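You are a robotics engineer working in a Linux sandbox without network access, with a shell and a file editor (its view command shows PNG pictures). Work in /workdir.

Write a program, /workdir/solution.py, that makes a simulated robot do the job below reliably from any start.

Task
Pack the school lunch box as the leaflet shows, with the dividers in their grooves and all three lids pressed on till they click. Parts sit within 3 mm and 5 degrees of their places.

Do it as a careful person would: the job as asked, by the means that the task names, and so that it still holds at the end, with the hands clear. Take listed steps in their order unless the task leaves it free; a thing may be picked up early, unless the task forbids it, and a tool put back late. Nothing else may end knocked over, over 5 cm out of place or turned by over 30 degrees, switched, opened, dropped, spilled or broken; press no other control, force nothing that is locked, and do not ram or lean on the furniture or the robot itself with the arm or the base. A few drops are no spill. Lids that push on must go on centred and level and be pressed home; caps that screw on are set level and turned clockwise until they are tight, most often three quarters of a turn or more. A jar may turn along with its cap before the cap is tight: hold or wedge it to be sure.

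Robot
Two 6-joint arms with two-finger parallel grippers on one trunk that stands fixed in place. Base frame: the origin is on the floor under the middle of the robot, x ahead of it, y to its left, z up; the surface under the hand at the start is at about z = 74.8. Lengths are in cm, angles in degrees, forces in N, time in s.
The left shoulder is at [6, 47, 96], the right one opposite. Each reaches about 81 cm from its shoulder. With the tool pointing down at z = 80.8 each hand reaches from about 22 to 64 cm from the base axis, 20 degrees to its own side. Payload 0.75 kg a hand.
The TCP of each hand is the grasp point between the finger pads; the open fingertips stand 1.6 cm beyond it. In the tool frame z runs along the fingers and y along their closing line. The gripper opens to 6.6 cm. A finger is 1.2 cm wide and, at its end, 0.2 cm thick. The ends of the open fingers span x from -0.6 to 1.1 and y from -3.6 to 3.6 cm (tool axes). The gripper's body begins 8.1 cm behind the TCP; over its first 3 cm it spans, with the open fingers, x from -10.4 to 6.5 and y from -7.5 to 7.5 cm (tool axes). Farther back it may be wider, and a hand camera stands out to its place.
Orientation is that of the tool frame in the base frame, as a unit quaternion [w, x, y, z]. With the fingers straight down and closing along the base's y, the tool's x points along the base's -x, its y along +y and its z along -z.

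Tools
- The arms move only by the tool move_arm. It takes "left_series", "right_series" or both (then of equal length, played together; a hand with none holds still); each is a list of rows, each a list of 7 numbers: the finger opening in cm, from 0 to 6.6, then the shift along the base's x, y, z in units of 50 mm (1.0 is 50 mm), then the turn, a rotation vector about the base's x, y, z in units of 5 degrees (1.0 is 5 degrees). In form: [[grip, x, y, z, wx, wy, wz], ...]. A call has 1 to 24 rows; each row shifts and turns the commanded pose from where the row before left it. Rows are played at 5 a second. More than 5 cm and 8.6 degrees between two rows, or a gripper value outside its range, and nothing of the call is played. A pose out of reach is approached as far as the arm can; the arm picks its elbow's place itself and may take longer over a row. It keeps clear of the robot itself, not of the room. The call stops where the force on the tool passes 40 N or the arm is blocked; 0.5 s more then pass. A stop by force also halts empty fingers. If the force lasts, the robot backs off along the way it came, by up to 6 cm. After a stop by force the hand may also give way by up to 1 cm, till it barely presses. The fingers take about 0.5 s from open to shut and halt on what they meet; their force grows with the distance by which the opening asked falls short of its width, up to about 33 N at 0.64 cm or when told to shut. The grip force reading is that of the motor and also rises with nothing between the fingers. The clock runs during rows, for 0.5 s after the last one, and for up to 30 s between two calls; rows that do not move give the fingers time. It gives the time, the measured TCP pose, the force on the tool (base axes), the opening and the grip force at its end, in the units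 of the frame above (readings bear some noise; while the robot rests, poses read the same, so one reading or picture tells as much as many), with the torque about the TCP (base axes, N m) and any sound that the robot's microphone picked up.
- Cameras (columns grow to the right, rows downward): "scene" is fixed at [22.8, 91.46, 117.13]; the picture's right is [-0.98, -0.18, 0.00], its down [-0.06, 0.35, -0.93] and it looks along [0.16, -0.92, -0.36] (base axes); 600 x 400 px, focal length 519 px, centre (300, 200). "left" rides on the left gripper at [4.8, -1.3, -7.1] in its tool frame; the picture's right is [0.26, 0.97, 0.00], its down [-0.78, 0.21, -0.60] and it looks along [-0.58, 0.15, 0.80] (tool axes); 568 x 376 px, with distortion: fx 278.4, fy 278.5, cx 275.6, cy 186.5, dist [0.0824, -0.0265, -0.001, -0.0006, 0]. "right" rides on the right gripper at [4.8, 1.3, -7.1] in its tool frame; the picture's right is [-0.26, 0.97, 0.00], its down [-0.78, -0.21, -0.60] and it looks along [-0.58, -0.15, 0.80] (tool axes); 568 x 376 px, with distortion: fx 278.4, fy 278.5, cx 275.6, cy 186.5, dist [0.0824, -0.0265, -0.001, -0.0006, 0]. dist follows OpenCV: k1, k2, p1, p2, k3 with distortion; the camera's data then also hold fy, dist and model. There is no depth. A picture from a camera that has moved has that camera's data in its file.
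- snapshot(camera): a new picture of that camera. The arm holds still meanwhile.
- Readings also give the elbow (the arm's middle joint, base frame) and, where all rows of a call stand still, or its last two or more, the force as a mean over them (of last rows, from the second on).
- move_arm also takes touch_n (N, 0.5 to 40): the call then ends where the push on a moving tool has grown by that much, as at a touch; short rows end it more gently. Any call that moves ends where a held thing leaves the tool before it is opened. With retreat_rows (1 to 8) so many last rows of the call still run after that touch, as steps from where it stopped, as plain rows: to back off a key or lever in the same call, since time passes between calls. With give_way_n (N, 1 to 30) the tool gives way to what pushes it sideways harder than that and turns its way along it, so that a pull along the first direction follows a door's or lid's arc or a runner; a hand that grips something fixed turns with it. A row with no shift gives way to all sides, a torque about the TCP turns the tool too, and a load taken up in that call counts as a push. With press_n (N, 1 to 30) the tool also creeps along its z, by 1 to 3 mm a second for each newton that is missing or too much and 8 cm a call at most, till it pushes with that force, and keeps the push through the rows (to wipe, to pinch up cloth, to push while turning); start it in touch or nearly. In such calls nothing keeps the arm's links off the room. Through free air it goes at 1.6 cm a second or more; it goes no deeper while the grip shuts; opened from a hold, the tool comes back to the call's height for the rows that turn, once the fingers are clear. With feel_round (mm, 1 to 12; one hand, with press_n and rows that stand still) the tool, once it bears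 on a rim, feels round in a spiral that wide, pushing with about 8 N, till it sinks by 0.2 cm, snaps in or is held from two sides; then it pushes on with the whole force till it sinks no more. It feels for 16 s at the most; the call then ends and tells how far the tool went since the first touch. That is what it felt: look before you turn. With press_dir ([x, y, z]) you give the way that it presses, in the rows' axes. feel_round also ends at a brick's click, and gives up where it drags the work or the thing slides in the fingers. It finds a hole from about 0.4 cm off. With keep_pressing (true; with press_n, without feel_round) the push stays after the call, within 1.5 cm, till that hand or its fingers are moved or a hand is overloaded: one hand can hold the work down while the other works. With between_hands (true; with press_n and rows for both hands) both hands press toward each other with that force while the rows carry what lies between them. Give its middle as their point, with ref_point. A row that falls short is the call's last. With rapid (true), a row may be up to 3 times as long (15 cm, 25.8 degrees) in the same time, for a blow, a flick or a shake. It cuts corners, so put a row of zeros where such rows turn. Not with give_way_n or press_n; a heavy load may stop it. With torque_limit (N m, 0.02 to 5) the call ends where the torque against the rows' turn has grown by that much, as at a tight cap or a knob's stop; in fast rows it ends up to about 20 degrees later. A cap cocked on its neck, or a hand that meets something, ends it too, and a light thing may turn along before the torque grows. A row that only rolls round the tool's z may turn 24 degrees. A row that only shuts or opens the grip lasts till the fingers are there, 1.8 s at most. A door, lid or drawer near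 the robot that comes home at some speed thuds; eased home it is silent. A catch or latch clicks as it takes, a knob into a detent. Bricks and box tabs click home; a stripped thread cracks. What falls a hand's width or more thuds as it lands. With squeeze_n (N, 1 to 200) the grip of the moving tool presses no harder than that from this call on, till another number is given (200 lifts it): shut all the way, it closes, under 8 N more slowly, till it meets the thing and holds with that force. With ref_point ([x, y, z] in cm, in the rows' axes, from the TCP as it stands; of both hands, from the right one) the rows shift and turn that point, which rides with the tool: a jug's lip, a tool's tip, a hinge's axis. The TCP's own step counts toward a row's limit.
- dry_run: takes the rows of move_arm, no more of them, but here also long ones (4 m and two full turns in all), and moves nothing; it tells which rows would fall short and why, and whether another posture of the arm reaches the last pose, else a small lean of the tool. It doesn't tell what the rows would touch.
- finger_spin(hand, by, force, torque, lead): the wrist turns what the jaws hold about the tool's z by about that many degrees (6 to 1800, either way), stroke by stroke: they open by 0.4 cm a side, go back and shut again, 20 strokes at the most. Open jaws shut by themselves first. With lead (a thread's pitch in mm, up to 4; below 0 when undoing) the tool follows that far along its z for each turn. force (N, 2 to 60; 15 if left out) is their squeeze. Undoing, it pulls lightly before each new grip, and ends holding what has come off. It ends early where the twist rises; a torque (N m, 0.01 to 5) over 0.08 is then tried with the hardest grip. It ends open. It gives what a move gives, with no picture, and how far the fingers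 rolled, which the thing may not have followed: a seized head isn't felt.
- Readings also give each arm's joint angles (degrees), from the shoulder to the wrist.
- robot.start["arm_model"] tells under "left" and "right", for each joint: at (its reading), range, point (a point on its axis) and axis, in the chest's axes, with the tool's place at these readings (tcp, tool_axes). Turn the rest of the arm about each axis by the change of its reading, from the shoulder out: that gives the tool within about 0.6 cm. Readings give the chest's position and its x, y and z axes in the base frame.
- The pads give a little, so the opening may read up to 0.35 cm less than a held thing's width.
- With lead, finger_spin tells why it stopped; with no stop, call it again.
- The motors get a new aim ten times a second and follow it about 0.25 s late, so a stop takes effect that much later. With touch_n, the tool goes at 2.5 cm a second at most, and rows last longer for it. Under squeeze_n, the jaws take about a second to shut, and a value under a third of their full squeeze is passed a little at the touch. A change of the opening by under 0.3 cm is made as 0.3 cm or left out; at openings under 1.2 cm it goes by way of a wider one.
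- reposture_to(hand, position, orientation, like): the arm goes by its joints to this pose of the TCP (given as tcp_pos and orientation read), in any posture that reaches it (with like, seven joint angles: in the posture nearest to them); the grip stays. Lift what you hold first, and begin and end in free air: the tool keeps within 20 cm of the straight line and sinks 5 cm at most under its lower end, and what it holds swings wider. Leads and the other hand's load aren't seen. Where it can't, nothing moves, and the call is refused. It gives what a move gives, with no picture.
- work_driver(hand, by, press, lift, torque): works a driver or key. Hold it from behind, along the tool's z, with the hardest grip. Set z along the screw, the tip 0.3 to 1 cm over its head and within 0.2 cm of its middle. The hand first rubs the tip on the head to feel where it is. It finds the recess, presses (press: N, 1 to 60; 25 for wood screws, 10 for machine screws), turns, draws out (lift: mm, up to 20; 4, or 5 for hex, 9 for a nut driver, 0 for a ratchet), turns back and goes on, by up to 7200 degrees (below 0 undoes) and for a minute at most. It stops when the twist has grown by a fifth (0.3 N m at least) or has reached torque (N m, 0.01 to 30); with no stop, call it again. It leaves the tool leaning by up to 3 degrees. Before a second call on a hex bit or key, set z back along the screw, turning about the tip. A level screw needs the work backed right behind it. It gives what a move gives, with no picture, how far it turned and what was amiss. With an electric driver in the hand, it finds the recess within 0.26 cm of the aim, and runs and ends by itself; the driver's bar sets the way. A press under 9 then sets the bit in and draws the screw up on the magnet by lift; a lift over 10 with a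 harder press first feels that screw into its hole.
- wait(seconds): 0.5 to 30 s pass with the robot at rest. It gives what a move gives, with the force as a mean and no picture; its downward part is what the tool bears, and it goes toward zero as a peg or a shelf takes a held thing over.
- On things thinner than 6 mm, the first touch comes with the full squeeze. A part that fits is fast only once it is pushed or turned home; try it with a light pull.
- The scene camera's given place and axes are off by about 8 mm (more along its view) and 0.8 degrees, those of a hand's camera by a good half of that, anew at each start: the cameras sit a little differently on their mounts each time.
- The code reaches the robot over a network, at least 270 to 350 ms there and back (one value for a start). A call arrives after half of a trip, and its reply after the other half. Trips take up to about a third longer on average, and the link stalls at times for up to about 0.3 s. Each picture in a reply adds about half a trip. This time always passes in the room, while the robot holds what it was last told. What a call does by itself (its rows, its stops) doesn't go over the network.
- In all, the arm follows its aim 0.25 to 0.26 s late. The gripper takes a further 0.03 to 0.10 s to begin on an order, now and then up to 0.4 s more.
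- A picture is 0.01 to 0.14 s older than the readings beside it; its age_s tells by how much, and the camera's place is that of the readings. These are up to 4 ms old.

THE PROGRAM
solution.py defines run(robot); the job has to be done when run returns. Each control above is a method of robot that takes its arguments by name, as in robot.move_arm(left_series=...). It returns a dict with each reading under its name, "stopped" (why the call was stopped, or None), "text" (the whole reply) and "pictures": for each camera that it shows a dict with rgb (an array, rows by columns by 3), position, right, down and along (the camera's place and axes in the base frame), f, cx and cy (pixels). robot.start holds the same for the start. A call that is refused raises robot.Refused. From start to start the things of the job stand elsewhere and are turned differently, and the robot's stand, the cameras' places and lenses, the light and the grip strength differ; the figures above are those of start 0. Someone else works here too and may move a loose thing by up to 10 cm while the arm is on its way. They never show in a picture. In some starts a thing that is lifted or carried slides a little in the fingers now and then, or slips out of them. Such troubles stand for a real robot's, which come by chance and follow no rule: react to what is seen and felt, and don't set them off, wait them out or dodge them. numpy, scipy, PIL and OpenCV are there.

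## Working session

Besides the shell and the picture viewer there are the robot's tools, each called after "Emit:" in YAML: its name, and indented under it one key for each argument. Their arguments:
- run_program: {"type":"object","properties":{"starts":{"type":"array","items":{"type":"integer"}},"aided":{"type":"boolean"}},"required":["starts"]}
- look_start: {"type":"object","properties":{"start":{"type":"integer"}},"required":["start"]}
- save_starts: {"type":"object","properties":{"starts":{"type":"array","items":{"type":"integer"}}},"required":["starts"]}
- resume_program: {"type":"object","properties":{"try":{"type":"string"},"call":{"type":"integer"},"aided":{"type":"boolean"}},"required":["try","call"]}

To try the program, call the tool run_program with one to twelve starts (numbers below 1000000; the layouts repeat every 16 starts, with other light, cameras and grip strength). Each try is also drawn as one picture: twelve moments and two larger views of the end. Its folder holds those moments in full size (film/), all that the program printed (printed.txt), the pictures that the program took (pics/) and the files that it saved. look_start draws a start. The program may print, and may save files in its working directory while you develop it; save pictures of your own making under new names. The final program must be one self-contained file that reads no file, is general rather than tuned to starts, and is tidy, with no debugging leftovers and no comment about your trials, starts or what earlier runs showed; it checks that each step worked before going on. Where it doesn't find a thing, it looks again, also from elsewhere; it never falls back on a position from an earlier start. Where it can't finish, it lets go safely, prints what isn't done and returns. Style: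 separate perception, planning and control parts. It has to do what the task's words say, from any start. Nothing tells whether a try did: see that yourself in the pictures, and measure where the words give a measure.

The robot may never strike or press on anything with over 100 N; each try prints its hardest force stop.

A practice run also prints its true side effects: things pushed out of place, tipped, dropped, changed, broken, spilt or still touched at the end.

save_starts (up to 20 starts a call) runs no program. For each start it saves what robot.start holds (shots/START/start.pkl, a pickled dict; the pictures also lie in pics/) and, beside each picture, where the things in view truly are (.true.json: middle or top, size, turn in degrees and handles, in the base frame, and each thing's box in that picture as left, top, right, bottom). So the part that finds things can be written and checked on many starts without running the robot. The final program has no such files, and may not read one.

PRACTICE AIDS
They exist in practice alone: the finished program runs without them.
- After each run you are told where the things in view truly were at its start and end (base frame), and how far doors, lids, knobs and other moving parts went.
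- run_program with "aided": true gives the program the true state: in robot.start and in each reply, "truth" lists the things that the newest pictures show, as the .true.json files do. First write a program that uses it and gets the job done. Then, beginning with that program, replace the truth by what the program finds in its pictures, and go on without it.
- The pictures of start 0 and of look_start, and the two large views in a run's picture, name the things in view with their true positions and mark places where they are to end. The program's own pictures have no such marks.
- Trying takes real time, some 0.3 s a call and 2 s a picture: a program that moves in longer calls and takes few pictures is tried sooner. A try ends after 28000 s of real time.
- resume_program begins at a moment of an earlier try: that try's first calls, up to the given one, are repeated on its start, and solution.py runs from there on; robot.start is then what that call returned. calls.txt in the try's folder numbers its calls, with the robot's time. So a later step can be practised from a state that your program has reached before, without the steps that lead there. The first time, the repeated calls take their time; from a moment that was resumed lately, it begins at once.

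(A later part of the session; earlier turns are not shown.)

```bash
cd /workdir && cp backup/final_k.py solution.py && cat src/j_job.py
```

```text
# =============================================================================
# The job
# =============================================================================
class Step:
    """A step of the leaflet: a kind, and its place in the box, whose x points away from the robot."""

    def __init__(self, kind, x, y, z, yaw=0, on=BOX, closed=None):
        self.kind, self.local, self.on, self.closed = kind, flat_pose(x, y, z, yaw), on, closed
        self.thing = self.aim = self.home = None
        self.done = self.stale = False
        self.tries = self.settings = self.shifts = self.presses = self.clicks = 0


def leaflet():
    on_block, on_pot = BOX_FLOOR + FREEZER_BLOCK.height, BOX_FLOOR + POT_LID_SEAT
    return [Step(LONG_DIVIDER, 0, 3.6, BOX_FLOOR), Step(LONG_DIVIDER, 0, -3.6, BOX_FLOOR, 180),
            Step(SHORT_DIVIDER, 0, 7.125, BOX_FLOOR, 90), Step(SHORT_DIVIDER, 0, -7.125, BOX_FLOOR, 90),
            Step(FREEZER_BLOCK, 0, 0, BOX_FLOOR),
            Step(SANDWICH, 3.5, 0, on_block), Step(SANDWICH, -3.5, 0, on_block),
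            Step(PURPLE_POT, 3.83, 7.13, BOX_FLOOR), Step(YELLOW_POT, -3.83, 7.13, BOX_FLOOR),
            Step(PURPLE_LID, 3.83, 7.13, on_pot, on=PURPLE_POT, closed=CLOSED_PURPLE_POT),
            Step(YELLOW_LID, -3.83, 7.13, on_pot, on=YELLOW_POT, closed=CLOSED_YELLOW_POT),
            Step(MUFFIN, 3.83, -7.13, BOX_FLOOR), Step(SATSUMA, -3.83, -7.13, BOX_FLOOR),
            Step(BOX_LID, 0, 0, BOX_LID_SEAT, 90)]


class Job:
    """Works through the leaflet. Each move is chosen by what was last seen, so that mishaps are made good."""
    MOVES = 24  # at most, for one step
    PRESSES = [(10, 15, 20, 26), (26, 33), (42,), (50,)]

    def __init__(self, robot):
        self.steps = leaflet()
        self.scene = Scene([step.kind for step in self.steps])
        self.mover = Mover(robot, self.scene)
        self.surveyor, self.handler = Surveyor(self.mover), Handler(self.mover)
        self.station = self.tray = self.origin = self.reviewed = None
        self.shunned = []

    def work(self):
        self.persist(self.survey, "the things aren't to be found")
        for step in self.steps[:-1]:
            self.pack(step)
        self.review()
        self.pack(self.steps[-1])
        if self.jolted():
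            print("The box was jolted as it was shut, so things in it may have shifted.")

    def persist(self, move, complaint):
        """Make one move after another till one tells that all is well."""
        for _ in range(self.MOVES):
            try:
                if move():
                    return
            except Trouble as trouble:
                print(f"Going on after a mishap: {trouble}.")
        raise Hopeless(complaint)

    def survey(self):
        self.surveyor.begin()
        stands = [thing.place for thing in self.scene.known() if thing.kind in DIVIDERS + (BOX_LID,)]
        if stands:
            self.tray = min(self.scene.mats, key=lambda mat: np.linalg.norm(mat.place - np.mean(stands, 0)))
            self.scene.settle_pegs()
        return bool(stands)

    def pack(self, step):
        step.clicks = self.handler.clicks
        self.persist(lambda: self.advance(step), f"the {step.kind.name} can't be put in its place")
        if step.kind in DIVIDERS:
            self.scene.fix(step.thing, step.local)
        sideways, _, turned, _ = self.goal(step).miss(step.thing)
        step.done = step.kind in LIDS or sideways < 0.3 and turned < 5
        if step.closed:
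            pot_step = self.step_of(step.on)
            pot_step.thing.kind, step.thing.sightings = step.closed, 0
            self.check_again(pot_step)

    def check_again(self, step):
        """Look anew at a packed thing, which later work may have nudged, and put it right."""
        step.stale, step.shifts = True, 0
        self.scene.belief.doubt(step.thing, [0.15, 0.15, 0, 0, 0, 1.0 * bool(step.kind.period)])
        self.pack(step)

    def review(self):
        """Before the box is shut, check all that stands loose in it."""
        for step in self.steps:
            if step.on is BOX and step.kind not in DIVIDERS + (FREEZER_BLOCK, BOX_LID):
                self.check_again(step)
        self.reviewed = self.scene.box.pose

    def jolted(self):
        return gap(self.scene.box.pose, self.reviewed)[0] > 1.2

    def uncover(self, step):
        """Make a move toward another review: put the lid down, take it off the box, or look."""
        lid, step.tries = step.thing, 0
        if self.scene.holder(lid):
            return
        if not overlap(footprint(BOX_LID, lid.pose), footprint(BOX, self.scene.box.pose)):
            self.review()
            return
        grasp = step.home and plan_grasp(self.scene, lid, lid.pose, step.home.pose)
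        if not grasp:
            raise Stuck("the box can't be uncovered")
        self.move_to(lid, step.home.pose, grasp)

    def step_of(self, kind):
        return next(step for step in self.steps if step.kind is kind)

    def goal(self, step):
        if step.on is BOX:
            return Goal(self.scene.box, step.local)
        return Goal(self.step_of(step.on).thing, pose(Z * POT_LID_SEAT))

    def free_things(self, kind):
        taken = [step.thing for step in self.steps]
        return [thing for thing in self.scene.parts if thing.kind.upright is kind and thing not in taken]

    def advance(self, step):
        """Make the next move of a step; True once nothing is left to do."""
        if step.kind in LIDS and self.handler.clicks > step.clicks and not self.scene.holder(step.thing):
            return True
        self.free_hands(step)
        self.find_missing(step)
        if not self.settle_box(step):
            return False
        if not step.thing or step.thing.kind in LYING_DIVIDERS:
            self.choose(step)
        thing, goal, held = step.thing, self.goal(step), self.scene.holder(step.thing)
        sideways, height, turned, _ = goal.miss(thing)
        if step.stale:
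            step.stale = False
            self.handler.inspect(thing)
        elif thing.kind is BOX_LID and self.jolted():
            self.uncover(step)
        elif thing.kind in LYING_DIVIDERS:
            self.turn_up(step)
        elif thing.kind is not thing.kind.upright:
            if not self.prepare(thing, goal, None):
                self.give_way(thing)
        elif not held and thing.parent is not goal.base and sideways < 1.3 and height < 1:
            self.scene.belief.attach(thing, goal.base)
            step.stale = True
        elif held or not goal.seats(thing, 0.8 + 0.2 * max(step.settings, 1)):
            self.bring(step)
        elif thing.kind in LIDS:
            self.close(step)
        elif thing.kind not in DIVIDERS and (sideways > 0.15 + 0.015 * step.shifts or turned > 3.5) and step.shifts < 5:
            self.correct(step)
        else:
            return True
        return False

    def carrying_cost(self, step, box_pose):
        """What it costs the hand that holds a step's thing to take it to its place in a box at some pose."""
        place = box_pose @ inverse(self.scene.box.pose) @ step.aim.pose
        stops = [place] + ([place @ step.aim.entry] if step.kind in DIVIDERS else [])
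        side = self.scene.holder(step.thing).side
        return max(posture_cost(side, stop @ inverse(step.thing.local), 2) for stop in stops)

    def on_its_way(self, step):
        """Whether a step's thing is held so that the hand can take it to its place."""
        return step.tries and self.scene.holder(step.thing) and self.carrying_cost(step, self.scene.box.pose) < np.inf

    def free_hands(self, step):
        """Put back what is held and isn't worth another try. A divider, which doesn't stand by itself, is kept."""
        for arm in self.mover.arms.values():
            if arm.hand.held and arm.hand.held.kind not in DIVIDERS and not self.on_its_way(step):
                self.put_back(arm)

    def find_missing(self, step):
        """Look for whatever has gone from its place. To find what a step needs, doubt at last all outside the box."""
        scene = self.scene
        for thing in [thing for thing in scene.things if thing.doubtful]:
            self.surveyor.look_for([thing], thing.place)
        wanted = [step.thing] if step.thing else self.free_things(step.kind)
        for things in ([scene.box], [self.goal(step).base], wanted):
            loose = [part for part in scene.parts if not part.parent and part.kind not in DIVIDERS]
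            for sought in (things, things + loose, things):
                if not any(thing.sightings for thing in things):
                    self.surveyor.look_for(list(dict.fromkeys(sought)))
            if not any(thing.sightings for thing in things):
                raise Hopeless(f"the {things[0].kind.name} isn't to be seen")

    def settle_box(self, step):
        """Bring the box to where both arms reach well, or the one that holds a divider; True once it stands there."""
        scene, box = self.scene, self.scene.box
        if self.on_its_way(step):
            return True
        if len(scene.free_sides()) < 2:
            self.station = plan_station(scene, lambda poses: [min(self.carrying_cost(step, at), 100) for at in poses],
                                        self.shunned)
        elif self.station is None or gap(box.pose, self.station)[0] > 2.5:
            tasks = [(task.kind, [thing.pose for thing in [task.thing] + self.free_things(task.kind)
                                  if thing and thing.sightings], task.local) for task in self.steps if not task.done]
            work = functools.partial(task_costs, scene, [task for task in tasks if task[1]])
            self.station = plan_station(scene, work, self.shunned)
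        else:
            return True
        if gap(box.pose, self.station)[0] < 0.1:
            return True
        try:
            if self.clear(lane(box, self.station)):
                self.handler.drag(self.station)
        except Stuck:
            self.shunned, self.station = self.shunned + [self.station], None
            raise
        return False

    def choose(self, step):
        """Give a step the thing of its kind that is easiest to bring. One that has toppled may lean on the other."""
        def cost(thing):
            if thing.kind is not step.kind:
                return np.inf
            grasp = plan_grasp(self.scene, thing, thing.pose, place)
            return grasp.cost if grasp else 100 + min(transfer_costs(thing.kind, thing.pose, place)[0], 100)
        step.thing, place = None, self.goal(step).pose
        things = [thing for thing in self.free_things(step.kind) if thing.sightings]
        step.thing = min(things, key=cost) if len(things) > 1 else things[0]

    def keep_free(self):
        """The areas where nothing is to be set down."""
        return [footprint(MAT, self.tray.pose), lane(self.scene.box, self.station)]

    def move_to(self, thing, spot, grasp):
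        """Stand a thing upright on a spot."""
        goal = Goal(None, spot @ grasp.last_turn)
        self.origin = Goal(None, thing.pose @ grasp.first_turn) if thing.kind is thing.kind.upright else goal
        if self.handler.take(thing, grasp):
            self.scene.recast(thing, thing.kind.upright)
            self.handler.set_down(self.mover.arms[grasp.side], goal, 2.0)

    def put_back(self, arm):
        """Set the held thing down where it was taken or, where that can't be done, on any free spot."""
        thing = arm.hand.held
        if thing.spots_tried or not self.origin or not within_reach(arm.side, self.origin.pose @ inverse(thing.local)):
            spot = plan_spot(self.scene, arm.hand)
            self.origin = self.origin if spot is None else Goal(None, spot)
        if not self.origin:
            raise Stuck(f"there is no room for the {thing.kind.name}")
        thing.spots_tried.append(self.origin.pose[:3, 3])
        self.handler.set_down(arm, self.origin, 2.0)

    def clear(self, area, sparing=None):
        """Set aside one of the things in an area; True if there is none."""
        things = [thing for thing in in_the_way(self.scene, area) if thing is not sparing]
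        gone = [self.scene.box, *self.scene.packed()]
        plans = [(plan_rest(self.scene, thing, self.station @ self.step_of(thing.kind.upright).local,
                            self.keep_free() + [area], gone=gone, no_way_on=2.5 * EXTRA_MOVE), thing)
                 for thing in things]
        if plans:
            (_, spot, grasp), thing = min(plans, key=lambda plan: plan[0][0])
            if grasp is None:
                raise Stuck(f"the {thing.kind.name} is in the way and can't be set aside")
            self.move_to(thing, spot, grasp)
        return not plans

    def bring(self, step):
        """Take a step's thing to its place, or make a move that gets it within reach."""
        thing, goal, scene = step.thing, self.goal(step), self.scene
        if not scene.holder(thing):
            step.tries = 0
            grasp = plan_grasp(scene, thing, thing.pose, goal.pose)
            if thing.kind not in DIVIDERS and self.prepare(thing, goal, grasp):
                return
            if grasp is None:
                self.give_way(thing)
            self.origin, step.aim = Goal(thing.parent, thing.local @ grasp.first_turn), goal.turned(grasp.last_turn)
            step.home = step.home or Goal(None, thing.pose)
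            if thing.kind in DIVIDERS:
                step.aim = Slot(scene.box, step.aim.local, thing.kind)
            elif thing.kind is BOX_LID:
                step.aim = Rim(scene.box, step.aim.local, grasp.side)
            if not self.handler.take(thing, grasp):
                return
            step.tries = self.MOVES if thing.kind in DIVIDERS else 3
        arm = self.mover.arms[scene.holder(thing).side]
        step.settings, step.shifts, step.tries = step.settings + 1, 0, max(step.tries - 1, 0)
        if thing.kind in DIVIDERS:
            self.handler.slot_in(arm, step.aim)
        elif thing.kind is BOX_LID:
            self.handler.cover(arm, step.aim)
        else:
            over = 1.3 if thing.kind in LIDS else BOX.height + 0.6 - step.local[2, 3]
            self.handler.set_down(arm, step.aim, over)
        self.handler.inspect(thing)

    def give_way(self, thing):
        """A thing can't be reached, so the box is to stand elsewhere."""
        self.shunned, self.station = self.shunned + [self.scene.box.pose], None
        raise Trouble(f"the {thing.kind.name} can't be reached")

    def turn_up(self, step):
        """Get a divider that lies on its side into a hand upright, by way of the other hand; or make room for that."""
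        thing, goal = step.thing, self.goal(step)
        if self.ease_lid_off(thing) or not self.clear(footprint(thing.kind, thing.pose, margin=2.0)):
            return
        self.handler.inspect(thing)
        grasp = plan_turning(self.scene, thing, goal.pose)
        if grasp is None:
            self.give_way(thing)
        self.origin, step.tries = Goal(None, thing.pose @ grasp.first_turn), 0
        if self.handler.take(thing, grasp):
            grasp = self.handler.hand_over(self.mover.arms[grasp.side], goal.pose)
            step.aim, step.tries = Slot(goal.base, goal.local @ grasp.last_turn, thing.kind), self.MOVES
            self.origin = None

    def ease_lid_off(self, thing):
        """Shift the box lid a little if it leaves no room for a finger beside a thing; False if it stays."""
        (lid,) = self.free_things(BOX_LID)
        room = footprint(thing.kind, thing.pose, margin=1.3)
        if not lid.sightings or not overlap(footprint(BOX_LID, lid.pose), room):
            return False
        across = lid.pose[:3, 1] * np.sign(lid.pose[:3, 1] @ (lid.place - thing.place))
        spot = shifted(lid.pose, 2.4 * across)
        grasp = self.scene.on_table(spot[:3, 3] + 7 * across) and plan_grasp(self.scene, lid, lid.pose, spot)
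        if grasp:
            self.move_to(lid, spot, grasp)
        return bool(grasp)

    def prepare(self, thing, goal, grasp):
        """Where a grasp is poor or there is none, make a move that allows a better one; False if none does."""
        scene, cost = self.scene, grasp.cost if grasp else np.inf
        if cost < 9:
            return False
        relayed, spot, first = plan_rest(scene, thing, goal.pose, self.keep_free())
        if relayed < NO_WAY_ON and relayed + EXTRA_MOVE + fall_cost(2.3) * (thing.kind is FREEZER_BLOCK) < cost:
            self.move_to(thing, spot, first)
            return True
        return grasp is None and self.unblock(thing, goal)

    def unblock(self, thing, goal):
        """Make a move for a thing that can't be gripped, or can't be handed on; False if there is none."""
        scene = self.scene
        loose = [part for part in scene.known()
                 if part.kind.upright not in DIVIDERS + (BOX, BOX_LID) and not part.parent]
        if plan_grasp(scene, thing, thing.pose, thing.pose):
            relayed, spot, _ = plan_rest(scene, thing, goal.pose, self.keep_free(), loose)
            areas = [footprint(thing.kind, spot, margin=margin) for margin in (2.5, 5)] if relayed < NO_WAY_ON else []
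        elif thing.kind is FREEZER_BLOCK and handling_costs(thing.kind, thing.pose)[0] > 12:
            point, shift = plan_draw(thing)
            if self.clear(footprint(thing.kind, thing.pose, shifted(thing.pose, shift), margin=2.0), thing):
                self.handler.slide(thing, point, Goal(None, shifted(thing.pose @ pose(point), shift)), 1.5)
            return True
        elif thing.kind.upright is SANDWICH and not plan_grasp(scene, thing, thing.pose, thing.pose, loose):
            scene.recast(thing, CROSSWISE_SANDWICH if thing.kind is SANDWICH else SANDWICH)
            return thing.kind is CROSSWISE_SANDWICH
        else:
            areas = []
        areas += [footprint(thing.kind, thing.pose, margin=margin) for margin in (3, 7)]
        return not all(self.clear(area, thing) for area in areas)

    def correct(self, step):
        """Shift a thing that stands in its compartment, but not close enough to its place."""
        thing, goal = step.thing, self.goal(step).nearest(step.thing)
        step.shifts, step.tries = step.shifts + 1, 0
        if thing.kind is FREEZER_BLOCK:
            self.handler.slide(thing, Z * thing.kind.height, goal, 0.09)
            return
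        grasp = plan_shift(self.scene, thing, goal.pose)
        if grasp:
            self.origin = goal.turned(grasp.last_turn)
            self.handler.shift(thing, grasp, self.origin)

    def close(self, step):
        """Press a lid that lies on centred and level. If it won't click, set it on anew."""
        if step.presses == len(self.PRESSES):
            step.presses = 0
            self.bring(step)
            return
        step.presses += 1
        self.handler.press(step.thing, self.PRESSES[step.presses - 1])
        self.handler.inspect(step.thing)

    def stand_back(self):
        """Set down whatever is held, and take both hands away."""
        for arm in self.mover.arms.values():
            try:
                self.persist(functools.partial(self.retire, arm), f"the {arm.side} hand can't be taken away")
            except (Hopeless, self.mover.robot.Refused) as trouble:
                print(f"While standing back: {trouble}.")

    def retire(self, arm):
        if arm.hand.held:
            self.put_back(arm)
        self.mover.park(arm)
        return True


def run(robot):
    job = Job(robot)
    try:
        job.work()
    except (Hopeless, robot.Refused) as trouble:
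        print(f"Giving up: {trouble}.")
    job.stand_back()
    left = [step.kind.name for step in job.steps if not step.done]
    print("Not done: " + ", ".join(left) + "." if left else "The lunch box is packed and closed.")
```

```bash
cd /workdir && cat src/i_skills.py
```

```text
# =============================================================================
# Control: looking, taking, setting down and pressing
# =============================================================================
class Trouble(Exception):
    """A step didn't work out."""


class Stuck(Trouble):
    """There is no plan for a move."""


class Hopeless(Exception):
    """The job can't be finished."""


class Mover:
    """Moves the two arms about without touching anything, and takes their pictures."""
    DETOURS = [(0, 0), (0.25, 0), (0.5, 0), (0.25, 6), (0.6, 8), (1, 10)]  # by what share drawn in, and how far lifted

    def __init__(self, robot, scene):
        self.robot, self.scene = robot, scene
        self.arms = {side: Arm(robot, hand) for side, hand in scene.hands.items()}

    def check(self, arm, stopped):
        if stopped and "left the tool" in stopped and arm.hand.held:
            self.miss_load(arm)
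        if stopped:
            raise Trouble(f"the {arm.side} arm was stopped ({stopped})")

    def miss_load(self, arm):
        """The held thing is gone: it will have to be looked for."""
        thing, arm.hand.held = arm.hand.held, None
        self.scene.belief.attach(thing, None)
        thing.lose()
        raise Trouble(f"the {thing.kind.name} slipped out of the fingers")

    def go(self, arm, tool, pace=1.0):
        self.check(arm, arm.go(tool, pace))

    def arrive(self, arm, tool, pace, free=True, tolerance=0.12):
        """Go to a pose, and again while the readings tell that the soft joints fell short of it."""
        for _ in range(4):
            self.check(arm, arm.go(tool, pace, free=free))
            miss = (arm.pose - tool)[:3, 3]
            if np.linalg.norm(miss[:2]) < tolerance and abs(miss[2]) < (0.2 if free else 0.4):
                return
        if free and np.linalg.norm(miss) > 0.6:
            raise Trouble(f"the {arm.side} hand doesn't get to its aim")

    def cruising_height(self, arm, tool):
        """The TCP's height at which the hand and its load pass over everything."""
        tops = [apply(thing.pose, thing.kind.wire)[:, 2].max() for thing in self.scene.known()
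                if not self.scene.holder(thing)]
        points = np.vstack([solid.corners for solid in gripper(OPEN)])
        if arm.hand.held:
            points = np.vstack([points, apply(arm.hand.held.local, arm.hand.held.kind.wire)])
        return max(tops + [TABLE + 6.2]) + 1.8 - (points @ tool[2, :3]).min()

    def rise(self, arm, height=0.0):
        height = max(height, self.cruising_height(arm, arm.pose))
        stopped = arm.pose[2, 3] < height - 0.5 and arm.go(shifted(arm.pose, Z * (height - arm.pose[2, 3])), 1.5)
        if arm.adrift and arm.pose[2, 3] > height - 3:
            arm.anchor()
        self.check(arm, stopped)

    def make_ready(self, arm):
        """Lift a hand clear and, if it is empty, open it so that its camera sees well."""
        self.rise(arm)
        if not arm.hand.held and arm.grip < OPEN:
            arm.set_grip(OPEN, squeeze_n=200)

    def travel(self, arm, tool):
        """Go up, over and down to a pose; the other arm makes way if it has to."""
        height = max(self.cruising_height(arm, arm.pose), self.cruising_height(arm, tool))
        self.rise(arm, height)
        over = shifted(tool, Z * max(0, height - tool[2, 3]))
        idle = self.arms[other(arm.side)]
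        if not self.keeps_off(arm, (self.route(arm, over) or []) + [tool]):
            self.park(idle)
        self.fly(arm, over)
        if over[2, 3] > tool[2, 3]:
            self.go(arm, tool, 1.5)

    def keeps_off(self, arm, path):
        idle = self.arms[other(arm.side)]
        return all(arms_apart(arm.side, step, idle.side, idle.pose) for step in path[::-2])

    def route(self, arm, goal):
        """A free way to a pose, be it direct, curved, with the hand drawn in first or higher up; or None."""
        obstacles, home = Obstacles(self.scene), SHOULDERS[arm.side] + (32, -8 * np.sign(SHOULDERS[arm.side][1]), 0)
        for (share, lift), bulge in itertools.product(self.DETOURS, (0, 9)):
            ends = [shifted(end, share * (home - end[:3, 3]) * [1, 1, 0] + Z * lift) for end in (arm.pose, goal)]
            middle = sweep(arm.side, *ends, bulge)
            if middle and all(obstacles.clearance(step, OPEN) > 0.3 for step in middle[1:-1:2]):
                path = line(arm.pose, ends[0])[:-1] + middle + line(ends[1], goal)[1:]
                if np.abs(np.diff([joints_for(arm.side, step) for step in path], axis=0)).max() < 60:
                    return path
        return None

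    def fly(self, arm, goal):
        path = self.route(arm, goal)
        if path is None:
            raise Trouble(f"the {arm.side} arm has no free way")
        self.check(arm, arm.follow(path, 2.5 if arm.hand.held else 3.5))

    def park(self, arm):
        home = plan_park(arm.hand)
        if gap(arm.pose, home)[0] > 2:
            self.rise(arm)
            self.fly(arm, home)

    def view(self, arm):
        picture = Picture(self.robot.snapshot(camera=arm.side)["pictures"][arm.side], arm.hand.warmth)
        arm.read_camera(picture)
        self.scene.belief.doubt(arm.hand.flex, [0.03, 0.03, 0.03, 0.06, 0.06, 0.06])
        return View(self.scene, picture, arm.hand.camera)

    def view_from(self, arm, tool):
        """The view from a pose, or None if the arm can't get there."""
        if (posture_cost(arm.side, tool, 0) > 4 or tool[2, 3] < self.cruising_height(arm, tool) + 1
                or Obstacles(self.scene).clearance(tool, OPEN) < 1):
            return None
        self.make_ready(arm)
        if self.route(arm, tool) is None:
            return None
        self.travel(arm, tool)
        return self.view(arm)


class Surveyor:
    """Finds the things, and how the arms' readings are off."""
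    ROUND_THE_BOX = [(34, 5, 10), (26, 37, 5), (26, -38, 10), (30, -13, -10), (24, 0, 25), (32, 42, 22),
                     (27, 17, -5), (30, -53, 20), (33, -23, 25), (34, 0, 25), (30, 17, 28), (38, 0, 25),
                     (37, 20, 30), (37, -20, 30), (43, 0, 22), (43, 30, 25), (43, -30, 25)]

    def __init__(self, mover):
        self.mover, self.scene = mover, mover.scene
        self.middle = None

    def begin(self):
        for arm in self.mover.arms.values():
            self.mover.park(arm)
        first = self.find_box()
        for side in (first, other(first)):
            self.calibrate(self.mover.arms[side])
        self.middle = self.scene.box.place
        table_map, views, kept = TableMap(), self.views(self.scene.parts), []
        for view, target in views:
            table_map.add(view)
            kept.append((view, target))
            if len(kept) > 5 and self.scene.settle_mats(table_map):
                census = Census(self.scene, self.scene.parts)
                return any(census.add(*entry) for entry in itertools.chain(kept, views))
        raise Trouble("the board and the tray aren't to be seen")

    def find_box(self):
        box = self.scene.box
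        box.sightings = 0
        for (x, y), swing, side in itertools.product([(46, 0), (46, 20), (46, -20), (58, 0), (34, 0)], (0, 35), SIDES):
            arm = self.mover.arms[side]
            view = self.mover.view_from(arm, viewpoint(arm.hand, np.array([x, y, TABLE]), 42, swing, 12, 150))
            if view and self.scene.search(view, box, np.array([x, y]), 35):
                return side
        raise Trouble("the box isn't to be seen")

    def calibrate(self, arm):
        """Pictures of the box from several sides tell a camera's colour cast, and where it and the fingers are."""
        pictures, warmths, located = [], [], False
        for distance, swing, lean in self.ROUND_THE_BOX:
            view = self.mover.view_from(arm, viewpoint(arm.hand, self.scene.box.place + Z, distance, swing, lean))
            if view:
                if self.scene.follow(view, self.scene.box):
                    warmths.append(view.warmth())
                    arm.hand.warmth = np.median(warmths)
                pictures.append(view.picture)
                located = located or (len(pictures) > 3 and self.scene.locate_fingers(arm.hand, pictures))
            if len(warmths) > 4 and located:
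                return
        if len(warmths) < 2:
            raise Trouble(f"the {arm.side} hand can't be calibrated on the box")

    def views(self, sought, near=None):
        """Frozen views of the table from one place after another, and what each is aimed at."""
        for side, tool, target in plan_views(self.scene, self.middle, near):
            view = self.mover.view_from(self.mover.arms[side], tool)
            if view:
                for thing in [thing for thing in self.scene.tracked() if thing not in sought]:
                    self.scene.track(view, thing)
                yield view.frozen(), target

    def look_for(self, things, near=None):
        """Look till the places of some things are certain, or there is nowhere else to look from."""
        census = Census(self.scene, things)
        any(census.add(*entry) for entry in self.views(things, near))


class Handler:
    """Takes things, sets them down, drags and presses them."""
    CLOSE_BY = [(24, 0, 0), (26, 0, 12), (30, 0, 20), (36, 0, 25), (42, 0, 25)]

    def __init__(self, mover):
        self.mover, self.scene, self.arms = mover, mover.scene, mover.arms

    @property
    def clicks(self):
        return sum(arm.clicks for arm in self.arms.values())

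    def look(self, arm, thing, afresh=False):
        """Track the box, a thing and its neighbours; whether the thing showed, or None if the picture can't tell."""
        view, scene = self.mover.view(arm), self.scene
        near = [part for part in scene.tracked() if np.linalg.norm(part.place - thing.place) < part.kind.radius + 11]
        seen = {part: scene.follow(view, part) for part in dict.fromkeys([scene.box, thing, *near])}
        if afresh and scene.reconsider(view, thing):
            return True
        return seen[thing]

    def inspect(self, thing):
        """Look at a thing from above with the free hands, and from more sides if that leaves doubt."""
        verdicts = []
        for arm in self.arms.values():
            self.mover.make_ready(arm)
            if arm.hand.held:
                self.mover.park(arm)
        for turned, side in itertools.product((0, 45, -45), self.scene.free_sides()):
            arm = self.arms[side]
            tools = [viewpoint(arm.hand, thing.middle, distance, swing + turned, lean, 150)
                     for distance, swing, lean in self.CLOSE_BY]
            tool = next((tool for tool in tools if posture_cost(arm.side, tool, 0) < 3), None)
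            if tool is not None:
                self.mover.travel(arm, tool)
                verdicts.append(self.look(arm, thing))
            if abs(verdicts.count(True) - verdicts.count(False)) > 1:
                break
        if verdicts.count(True) <= verdicts.count(False):
            self.lose(thing)

    def lose(self, thing):
        thing.lose()
        raise Trouble(f"the {thing.kind.name} isn't where it should be")

    def post(self, arm, points):
        """Bring the idle hand to where it can watch, unless it sees well enough already."""
        idle = self.arms[other(arm.side)]
        tool = plan_post(self.scene, idle.hand, arm.hand, points)
        if tool is None:
            self.mover.park(idle)
            return None
        distance, angle = gap(idle.pose, tool)
        if distance > 1.5 or angle > 5:
            self.mover.rise(idle)
            if not self.mover.keeps_off(idle, self.mover.route(idle, tool) or []):
                self.mover.park(idle)
            self.mover.fly(idle, tool)
        return idle

    def close_in(self, thing, grasp):
        """Bring the open fingers round a thing, looking twice on the way; False if the grasp no longer fits."""
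        arm, planned, verdicts = self.arms[grasp.side], grasp.tool_on(thing), []
        thing.grips_tried.append(planned)
        self.mover.rise(arm)
        arm.set_grip(grasp.opening, squeeze_n=200)
        self.mover.travel(arm, shifted(planned, Z * RISE))
        for height in (thing.kind.height + 1.2 - apply(grasp.hold, FINGERTIP)[2], 0):
            afresh = not verdicts and thing.kind is LONG_DIVIDER and not thing.parent
            verdicts.append(self.look(arm, thing, afresh))
            if verdicts[-1] is False or verdicts == [None, None]:
                self.lose(thing)
            tool = grasp.tool_on(thing)
            distance, angle = gap(tool, planned)
            if distance > 1.5 or angle > 10 or Obstacles(self.scene, [thing]).clearance(tool, grasp.opening) < -0.2:
                return False
            self.mover.arrive(arm, shifted(tool, thing.pose[:3, 2] * height), 1.0)
        if thing.kind in LYING_DIVIDERS:
            self.mover.check(arm, arm.go(shifted(tool, Z * -0.35), 0.3, free=False))
        return True

    def shut(self, arm, thing, grasp):
        grip = GRIPS[thing.kind]
        arm.set_grip(0, 9 if grip.squeeze < 20 else 4, squeeze_n=grip.squeeze)
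        if not max(grip.width - 0.7 - 0.6 * grip.spare, 0.08) < arm.hand.opening < grip.width + 0.45:
            arm.set_grip(grasp.opening, 4)
            self.lose(thing)
        arm.release = min(grip.release, arm.hand.opening + 1.3)

    def hold(self, arm, thing, grasp):
        """From now on a thing rides with the fingers, which have lined it up with themselves."""
        off = step_of(grasp.hold @ inverse(arm.pose) @ thing.pose @ grasp.first_turn) * [1, 0, 1, 0, 1, 0]
        askew = abs(grasp.hold[2, 1]) + 0.1 * (thing.kind in LYING_DIVIDERS)
        self.scene.belief.reset(thing, arm.hand.tool, inverse(grasp.hold) @ nudge(off),
                                [0.12, 0.05 + 1.5 * askew, 0.12, 0.6 + 40 * askew, 1.5, 0.6])
        arm.hand.held, thing.spots_tried = thing, []

    def take(self, thing, grasp, lift=2.0):
        """Grip a thing and lift it; False if that has to be planned anew."""
        arm = self.arms[grasp.side]
        if not self.close_in(thing, grasp):
            return False
        self.shut(arm, thing, grasp)
        if thing.kind in LIDS and thing.parent:
            self.scene.belief.doubt(thing.parent, [0.3, 0.3, 0, 0, 0, 0])
        self.hold(arm, thing, grasp)
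        self.mover.go(arm, shifted(arm.pose, Z * lift), 0.7)
        self.check_hold(arm)
        if lift > 1:
            self.look(arm, thing)
        return True

    def check_hold(self, arm):
        """The opening tells whether the held thing is still there."""
        if arm.hand.opening < max(GRIPS[arm.hand.held.kind].width - 2, 0.05):
            self.mover.miss_load(arm)

    def watch(self, arm, watcher):
        self.check_hold(arm)
        for viewer in filter(None, (arm, watcher)):
            self.look(viewer, arm.hand.held)

    def hand_over(self, giver, goal):
        """Pass a divider that is held by its edges to the other hand, which takes it by its faces; gives that grasp."""
        thing, taker = giver.hand.held, self.arms[other(giver.side)]
        frame, kind = thing.way_up(), thing.kind.upright
        _, grasp, tool = plan_handover(self.scene, kind, giver.side, inverse(thing.local @ frame), goal)
        if grasp is None:
            raise Trouble(f"the {kind.name} can't be handed over")
        self.mover.travel(giver, tool)
        self.watch(giver, None)
        self.meet(giver, taker, frame @ grasp.first_turn @ grasp.hold, grasp.opening)
        self.scene.belief.displace(thing, frame)
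        thing.kind, giver.hand.held, taker.release = kind, None, GRIPS[kind].release
        self.hold(taker, thing, grasp)
        self.back_off(giver, giver.release + 0.5)
        return grasp

    def meet(self, giver, taker, hold, opening):
        """Bring a hand to a pose on the thin thing that the other one holds, looking twice on the way, and shut it."""
        thing = giver.hand.held
        self.mover.rise(taker)
        taker.set_grip(opening, squeeze_n=200)
        self.mover.fly(taker, thing.pose @ hold @ pose(Z * -STAND_OFF))
        try:
            for back in (3.5, 0):
                self.watch(giver, taker)
                self.mover.arrive(taker, thing.pose @ hold @ pose(Z * -back), 0.8)
            taker.set_grip(0, 4)
            if not 0.08 < taker.hand.opening < 0.75:
                raise Trouble(f"the {taker.side} hand missed the {thing.kind.name}")
        except Trouble:
            self.back_off(taker, opening)
            raise

    def back_off(self, arm, opening):
        arm.set_grip(opening, 4)
        self.mover.go(arm, arm.pose @ pose(Z * -STAND_OFF))
        self.mover.park(arm)

    def servo(self, arm, goal, offset, tolerance, watcher):
        """Bring the held thing to a pose in a goal's frame, by what both cameras show."""
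        thing = arm.hand.held
        lever = DEG * thing.kind.radius * (1 if thing.kind.period else 0.5)
        for attempt in range(7):
            self.watch(arm, watcher)
            miss = step_of(inverse(goal.pose @ offset) @ thing.pose)
            if np.abs(miss * [1, 1, 1 / 3, lever, lever, lever]).max() < tolerance * 1.15 ** attempt:
                return
            if np.linalg.norm(miss[:2]) > 1.5:
                break
            self.mover.go(arm, goal.pose @ offset @ inverse(thing.local), 0.5)
        raise Trouble(f"the {thing.kind.name} can't be lined up with its place")

    def carry(self, arm, goal, offset):
        """Take the held thing to a pose in a goal's frame, where the other hand can watch it."""
        thing, box = arm.hand.held, self.scene.box
        for attempt in range(4):
            tool = goal.pose @ offset @ inverse(thing.local)
            if not within_reach(arm.side, tool):
                break
            self.mover.travel(arm, shifted(tool, Z * max(self.mover.cruising_height(arm, tool) - tool[2, 3], 0)))
            sights = [apply(goal.pose @ offset, thing.kind.wire)]
            sights += [apply(box.pose, BOX.wire)] * (thing.kind is BOX_LID)
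            watcher = goal.base and self.post(arm, np.vstack(sights)[::10])
            sightings = box.sightings
            self.watch(arm, watcher)
            tool = goal.pose @ offset @ inverse(thing.local)
            if goal.base and box.sightings == sightings and not attempt:
                self.inspect(box)
            elif np.linalg.norm((tool - arm.pose)[:2, 3]) < 1.5:
                self.mover.go(arm, tool)
                return watcher
        raise Trouble(f"the {thing.kind.name} can't be brought to its place")

    def let_go(self, arm, goal, fall):
        """Open the fingers a little and draw them up; the thing is then believed at its goal's height."""
        thing = arm.hand.held
        off = step_of(inverse(goal.pose) @ thing.pose) * [1, 1, 0, 0, 0, 1]
        arm.set_grip(arm.release, 5)
        arm.hand.held = None
        slack = 0.14 + 0.1 * fall
        self.scene.belief.reset(thing, goal.base, goal.local @ nudge(off), [slack, slack, 0.06, 0.7, 0.7, 1 + fall])
        if thing.kind in LIDS and goal.base:
            self.unsettle(thing)
        self.mover.go(arm, shifted(arm.pose, Z * 3.0), 0.7)
        self.mover.rise(arm)

    def unsettle(self, lid):
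        """A lid that was let go or pressed may ride on its rim, and may have pushed what it lies on."""
        tilt = 14 / lid.kind.radius
        self.scene.belief.doubt(lid, [0.1, 0.1, 0.17, tilt, tilt, 0])
        self.scene.belief.doubt(lid.parent, [0.15, 0.15, 0, 0, 0, 0])

    def set_down(self, arm, goal, over):
        """Lower the held thing from a height over its goal as far as the fingers fit, and let go."""
        thing = arm.hand.held
        watcher = self.carry(arm, goal, pose(Z * over))
        if goal.base:
            self.servo(arm, goal, pose(Z * over), 0.1 if thing.kind in LIDS else 0.15, watcher)
        fall = min(Obstacles(self.scene).drop(goal.pose @ inverse(thing.local), arm.release), over)
        if goal.base and fall + 0.6 < over and thing.kind not in LIDS:
            self.mover.go(arm, goal.pose @ pose(Z * (fall + 0.5)) @ inverse(thing.local), 0.7)
            self.servo(arm, goal, pose(Z * (fall + 0.5)), 0.1, watcher)
        self.mover.arrive(arm, goal.pose @ pose(Z * (fall + 0.05)) @ inverse(thing.local), 0.4, free=False)
        self.let_go(arm, goal, fall)

    def shift(self, thing, grasp, goal):
        """Put right a thing that stands a little off its goal. For so short a way the joints' readings will do."""
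        if self.take(thing, grasp, 0.15):
            arm = self.arms[grasp.side]
            self.mover.arrive(arm, goal.pose @ pose(Z * 0.1) @ inverse(thing.local), 0.4, free=False, tolerance=0.06)
            self.let_go(arm, goal, 0)
            self.inspect(thing)

    def ease_in(self, arm, goal, steps, push):
        """Lower the held thing corner first and level it, by steps of its goal's way that push the box a little."""
        thing, box = arm.hand.held, self.scene.box
        watcher = self.carry(arm, goal, goal.entry)
        self.servo(arm, goal, goal.entry, 0.1, watcher)
        tools = [goal.pose @ goal.tipped(*step) @ inverse(thing.local) for step in steps]
        self.mover.go(arm, tools[0], 0.4)
        self.mover.check(arm, arm.follow([arm.pose] + tools[1:], 0.15, False))
        box.local = shifted(box.local, goal.pose[:3, :3] @ goal.outward * push)
        self.scene.belief.doubt(box, [0.2, 0.2, 0, 0, 0, 0.7])
        return watcher

    def cover(self, arm, rim):
        """Put the lid on the box. Whether it went over the rim all round shows once it lies free."""
        self.ease_in(arm, rim, [(1.2, 0.3, 0.55), (1.2, 0.05, 0.75), (1.2, -0.25, 0.95), (0.6, -0.3, 0.95),
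                                (0, -0.3, 0.9), (0, -0.15, 0.8)], -0.15)
        self.let_go(arm, rim, 0)

    def slot_in(self, arm, slot):
        """Put a divider in its grooves. If it goes in beside them, the next try aims the other way."""
        thing = arm.hand.held
        watcher = self.ease_in(arm, slot, [(0.65, -0.15, 0.7), (0.65, 0.25, 0.7), (0.33, 0.33, 0.75), (0, 0.38, 0.9),
                                           (0, 0.33, 1.6)], 0.3)
        self.scene.belief.doubt(thing, [0.05, 0, 0.05, 0, 1.0, 0])
        self.watch(arm, watcher)
        _, asides, heights = slot.ends(thing).T
        if np.ptp(heights) > 0.6 or heights.mean() > slot.RIM - 1.0 or np.abs(asides).max() > 0.42:
            slot.aside = np.clip(slot.aside - np.clip(0.4 * asides.mean(), -0.15, 0.15), -0.35, 0.35)
            raise Trouble(f"the {thing.kind.name} missed its grooves")
        self.mover.check(arm, arm.go(shifted(arm.pose, Z * (0.1 - heights.mean())), 0.5, free=False))
        self.let_go(arm, slot, 0)

    def drag(self, goal):
        """Slide the box to a goal by one of its walls."""
        box, grasp = self.scene.box, plan_drag(self.scene, goal)
        if grasp is None:
            raise Stuck("the box can't be gripped")
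        if not self.close_in(box, grasp):
            return
        arm = self.arms[grasp.side]
        self.shut(arm, box, grasp)
        on_hand = inverse(arm.pose) @ box.pose
        stopped = arm.go(goal @ inverse(on_hand), 0.8, free=False)
        reached = arm.pose @ on_hand
        self.scene.belief.reset(box, None, flat_pose(*reached[:2, 3], TABLE, yaw_of(reached)),
                                Scene.FLAT * [1, 1, 1, 1, 1, 0.6])
        arm.set_grip(grasp.opening, 4)
        self.mover.check(arm, stopped)
        self.inspect(box)

    def touch(self, thing, point):
        """Set the shut fingers of the better arm on a point of a thing's top."""
        plan = plan_touch(self.scene, apply(thing.pose, point), [thing])
        if plan is None:
            raise Trouble(f"the {thing.kind.name} can't be reached with a fingertip")
        arm, on_thing = self.arms[plan[0]], inverse(thing.pose) @ plan[1]
        self.mover.rise(arm)
        arm.set_grip(0, squeeze_n=200)
        self.mover.travel(arm, shifted(plan[1], Z * 1.5))
        if self.look(arm, thing) is False or gap(thing.pose @ on_thing, plan[1])[0] > 1.5:
            self.lose(thing)
        self.mover.arrive(arm, shifted(thing.pose @ on_thing, Z * 0.4), 0.5)
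        self.mover.check(arm, arm.go(shifted(thing.pose @ on_thing, Z * -0.15), 0.3, free=False))
        return arm

    def withdraw(self, arm):
        self.mover.go(arm, shifted(arm.pose, Z * 2.0), 0.7)
        self.mover.make_ready(arm)

    def press(self, lid, forces):
        """Press on the middle of a lid, harder each time, till it clicks."""
        arm, clicks = self.touch(lid, Z * lid.kind.height), self.clicks
        for force in forces:
            if arm.push(force) or self.clicks > clicks:
                break
        self.unsettle(lid)
        self.withdraw(arm)

    def slide(self, thing, point, goal, tolerance):
        """Slide a flat thing along under a fingertip on a point of it, till that point is seen over a goal."""
        arm = self.touch(thing, point)
        start = apply(thing.pose, point)
        tip, way = apply(inverse(arm.pose), start), np.linalg.norm(goal.pose[:3, 3] - start)
        tool, stopped = shifted(arm.pose, Z * -(0.25 + 0.08 * way)), None
        for _ in range(6):
            at, before = apply(thing.pose, point), arm.pose
            shift = (goal.pose[:3, 3] - at) * [1, 1, 0]
            if stopped or np.linalg.norm(shift) < tolerance or np.linalg.norm((apply(before, tip) - at)[:2]) > 1.5:
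                break
            shift *= min(4 / np.linalg.norm(shift), 1)
            stopped = arm.follow(line(tool, shifted(tool, shift)), 0.6, False)
            tool, moved = shifted(tool, shift), (arm.pose - before)[:3, 3] * [1, 1, 0]
            thing.local = shifted(thing.local, moved @ (thing.parent.pose[:3, :3] if thing.parent else np.eye(3)))
            self.scene.belief.doubt(thing, Scene.FLAT * [1, 1, 0, 0, 0, 1] * min(0.3 + np.linalg.norm(shift) / 3, 2))
            self.look(arm, thing)
        self.scene.belief.doubt(thing, [0.2, 0.2, 0, 0, 0, 1])
        self.withdraw(arm)
        self.mover.check(arm, stopped)
        self.inspect(thing)
```

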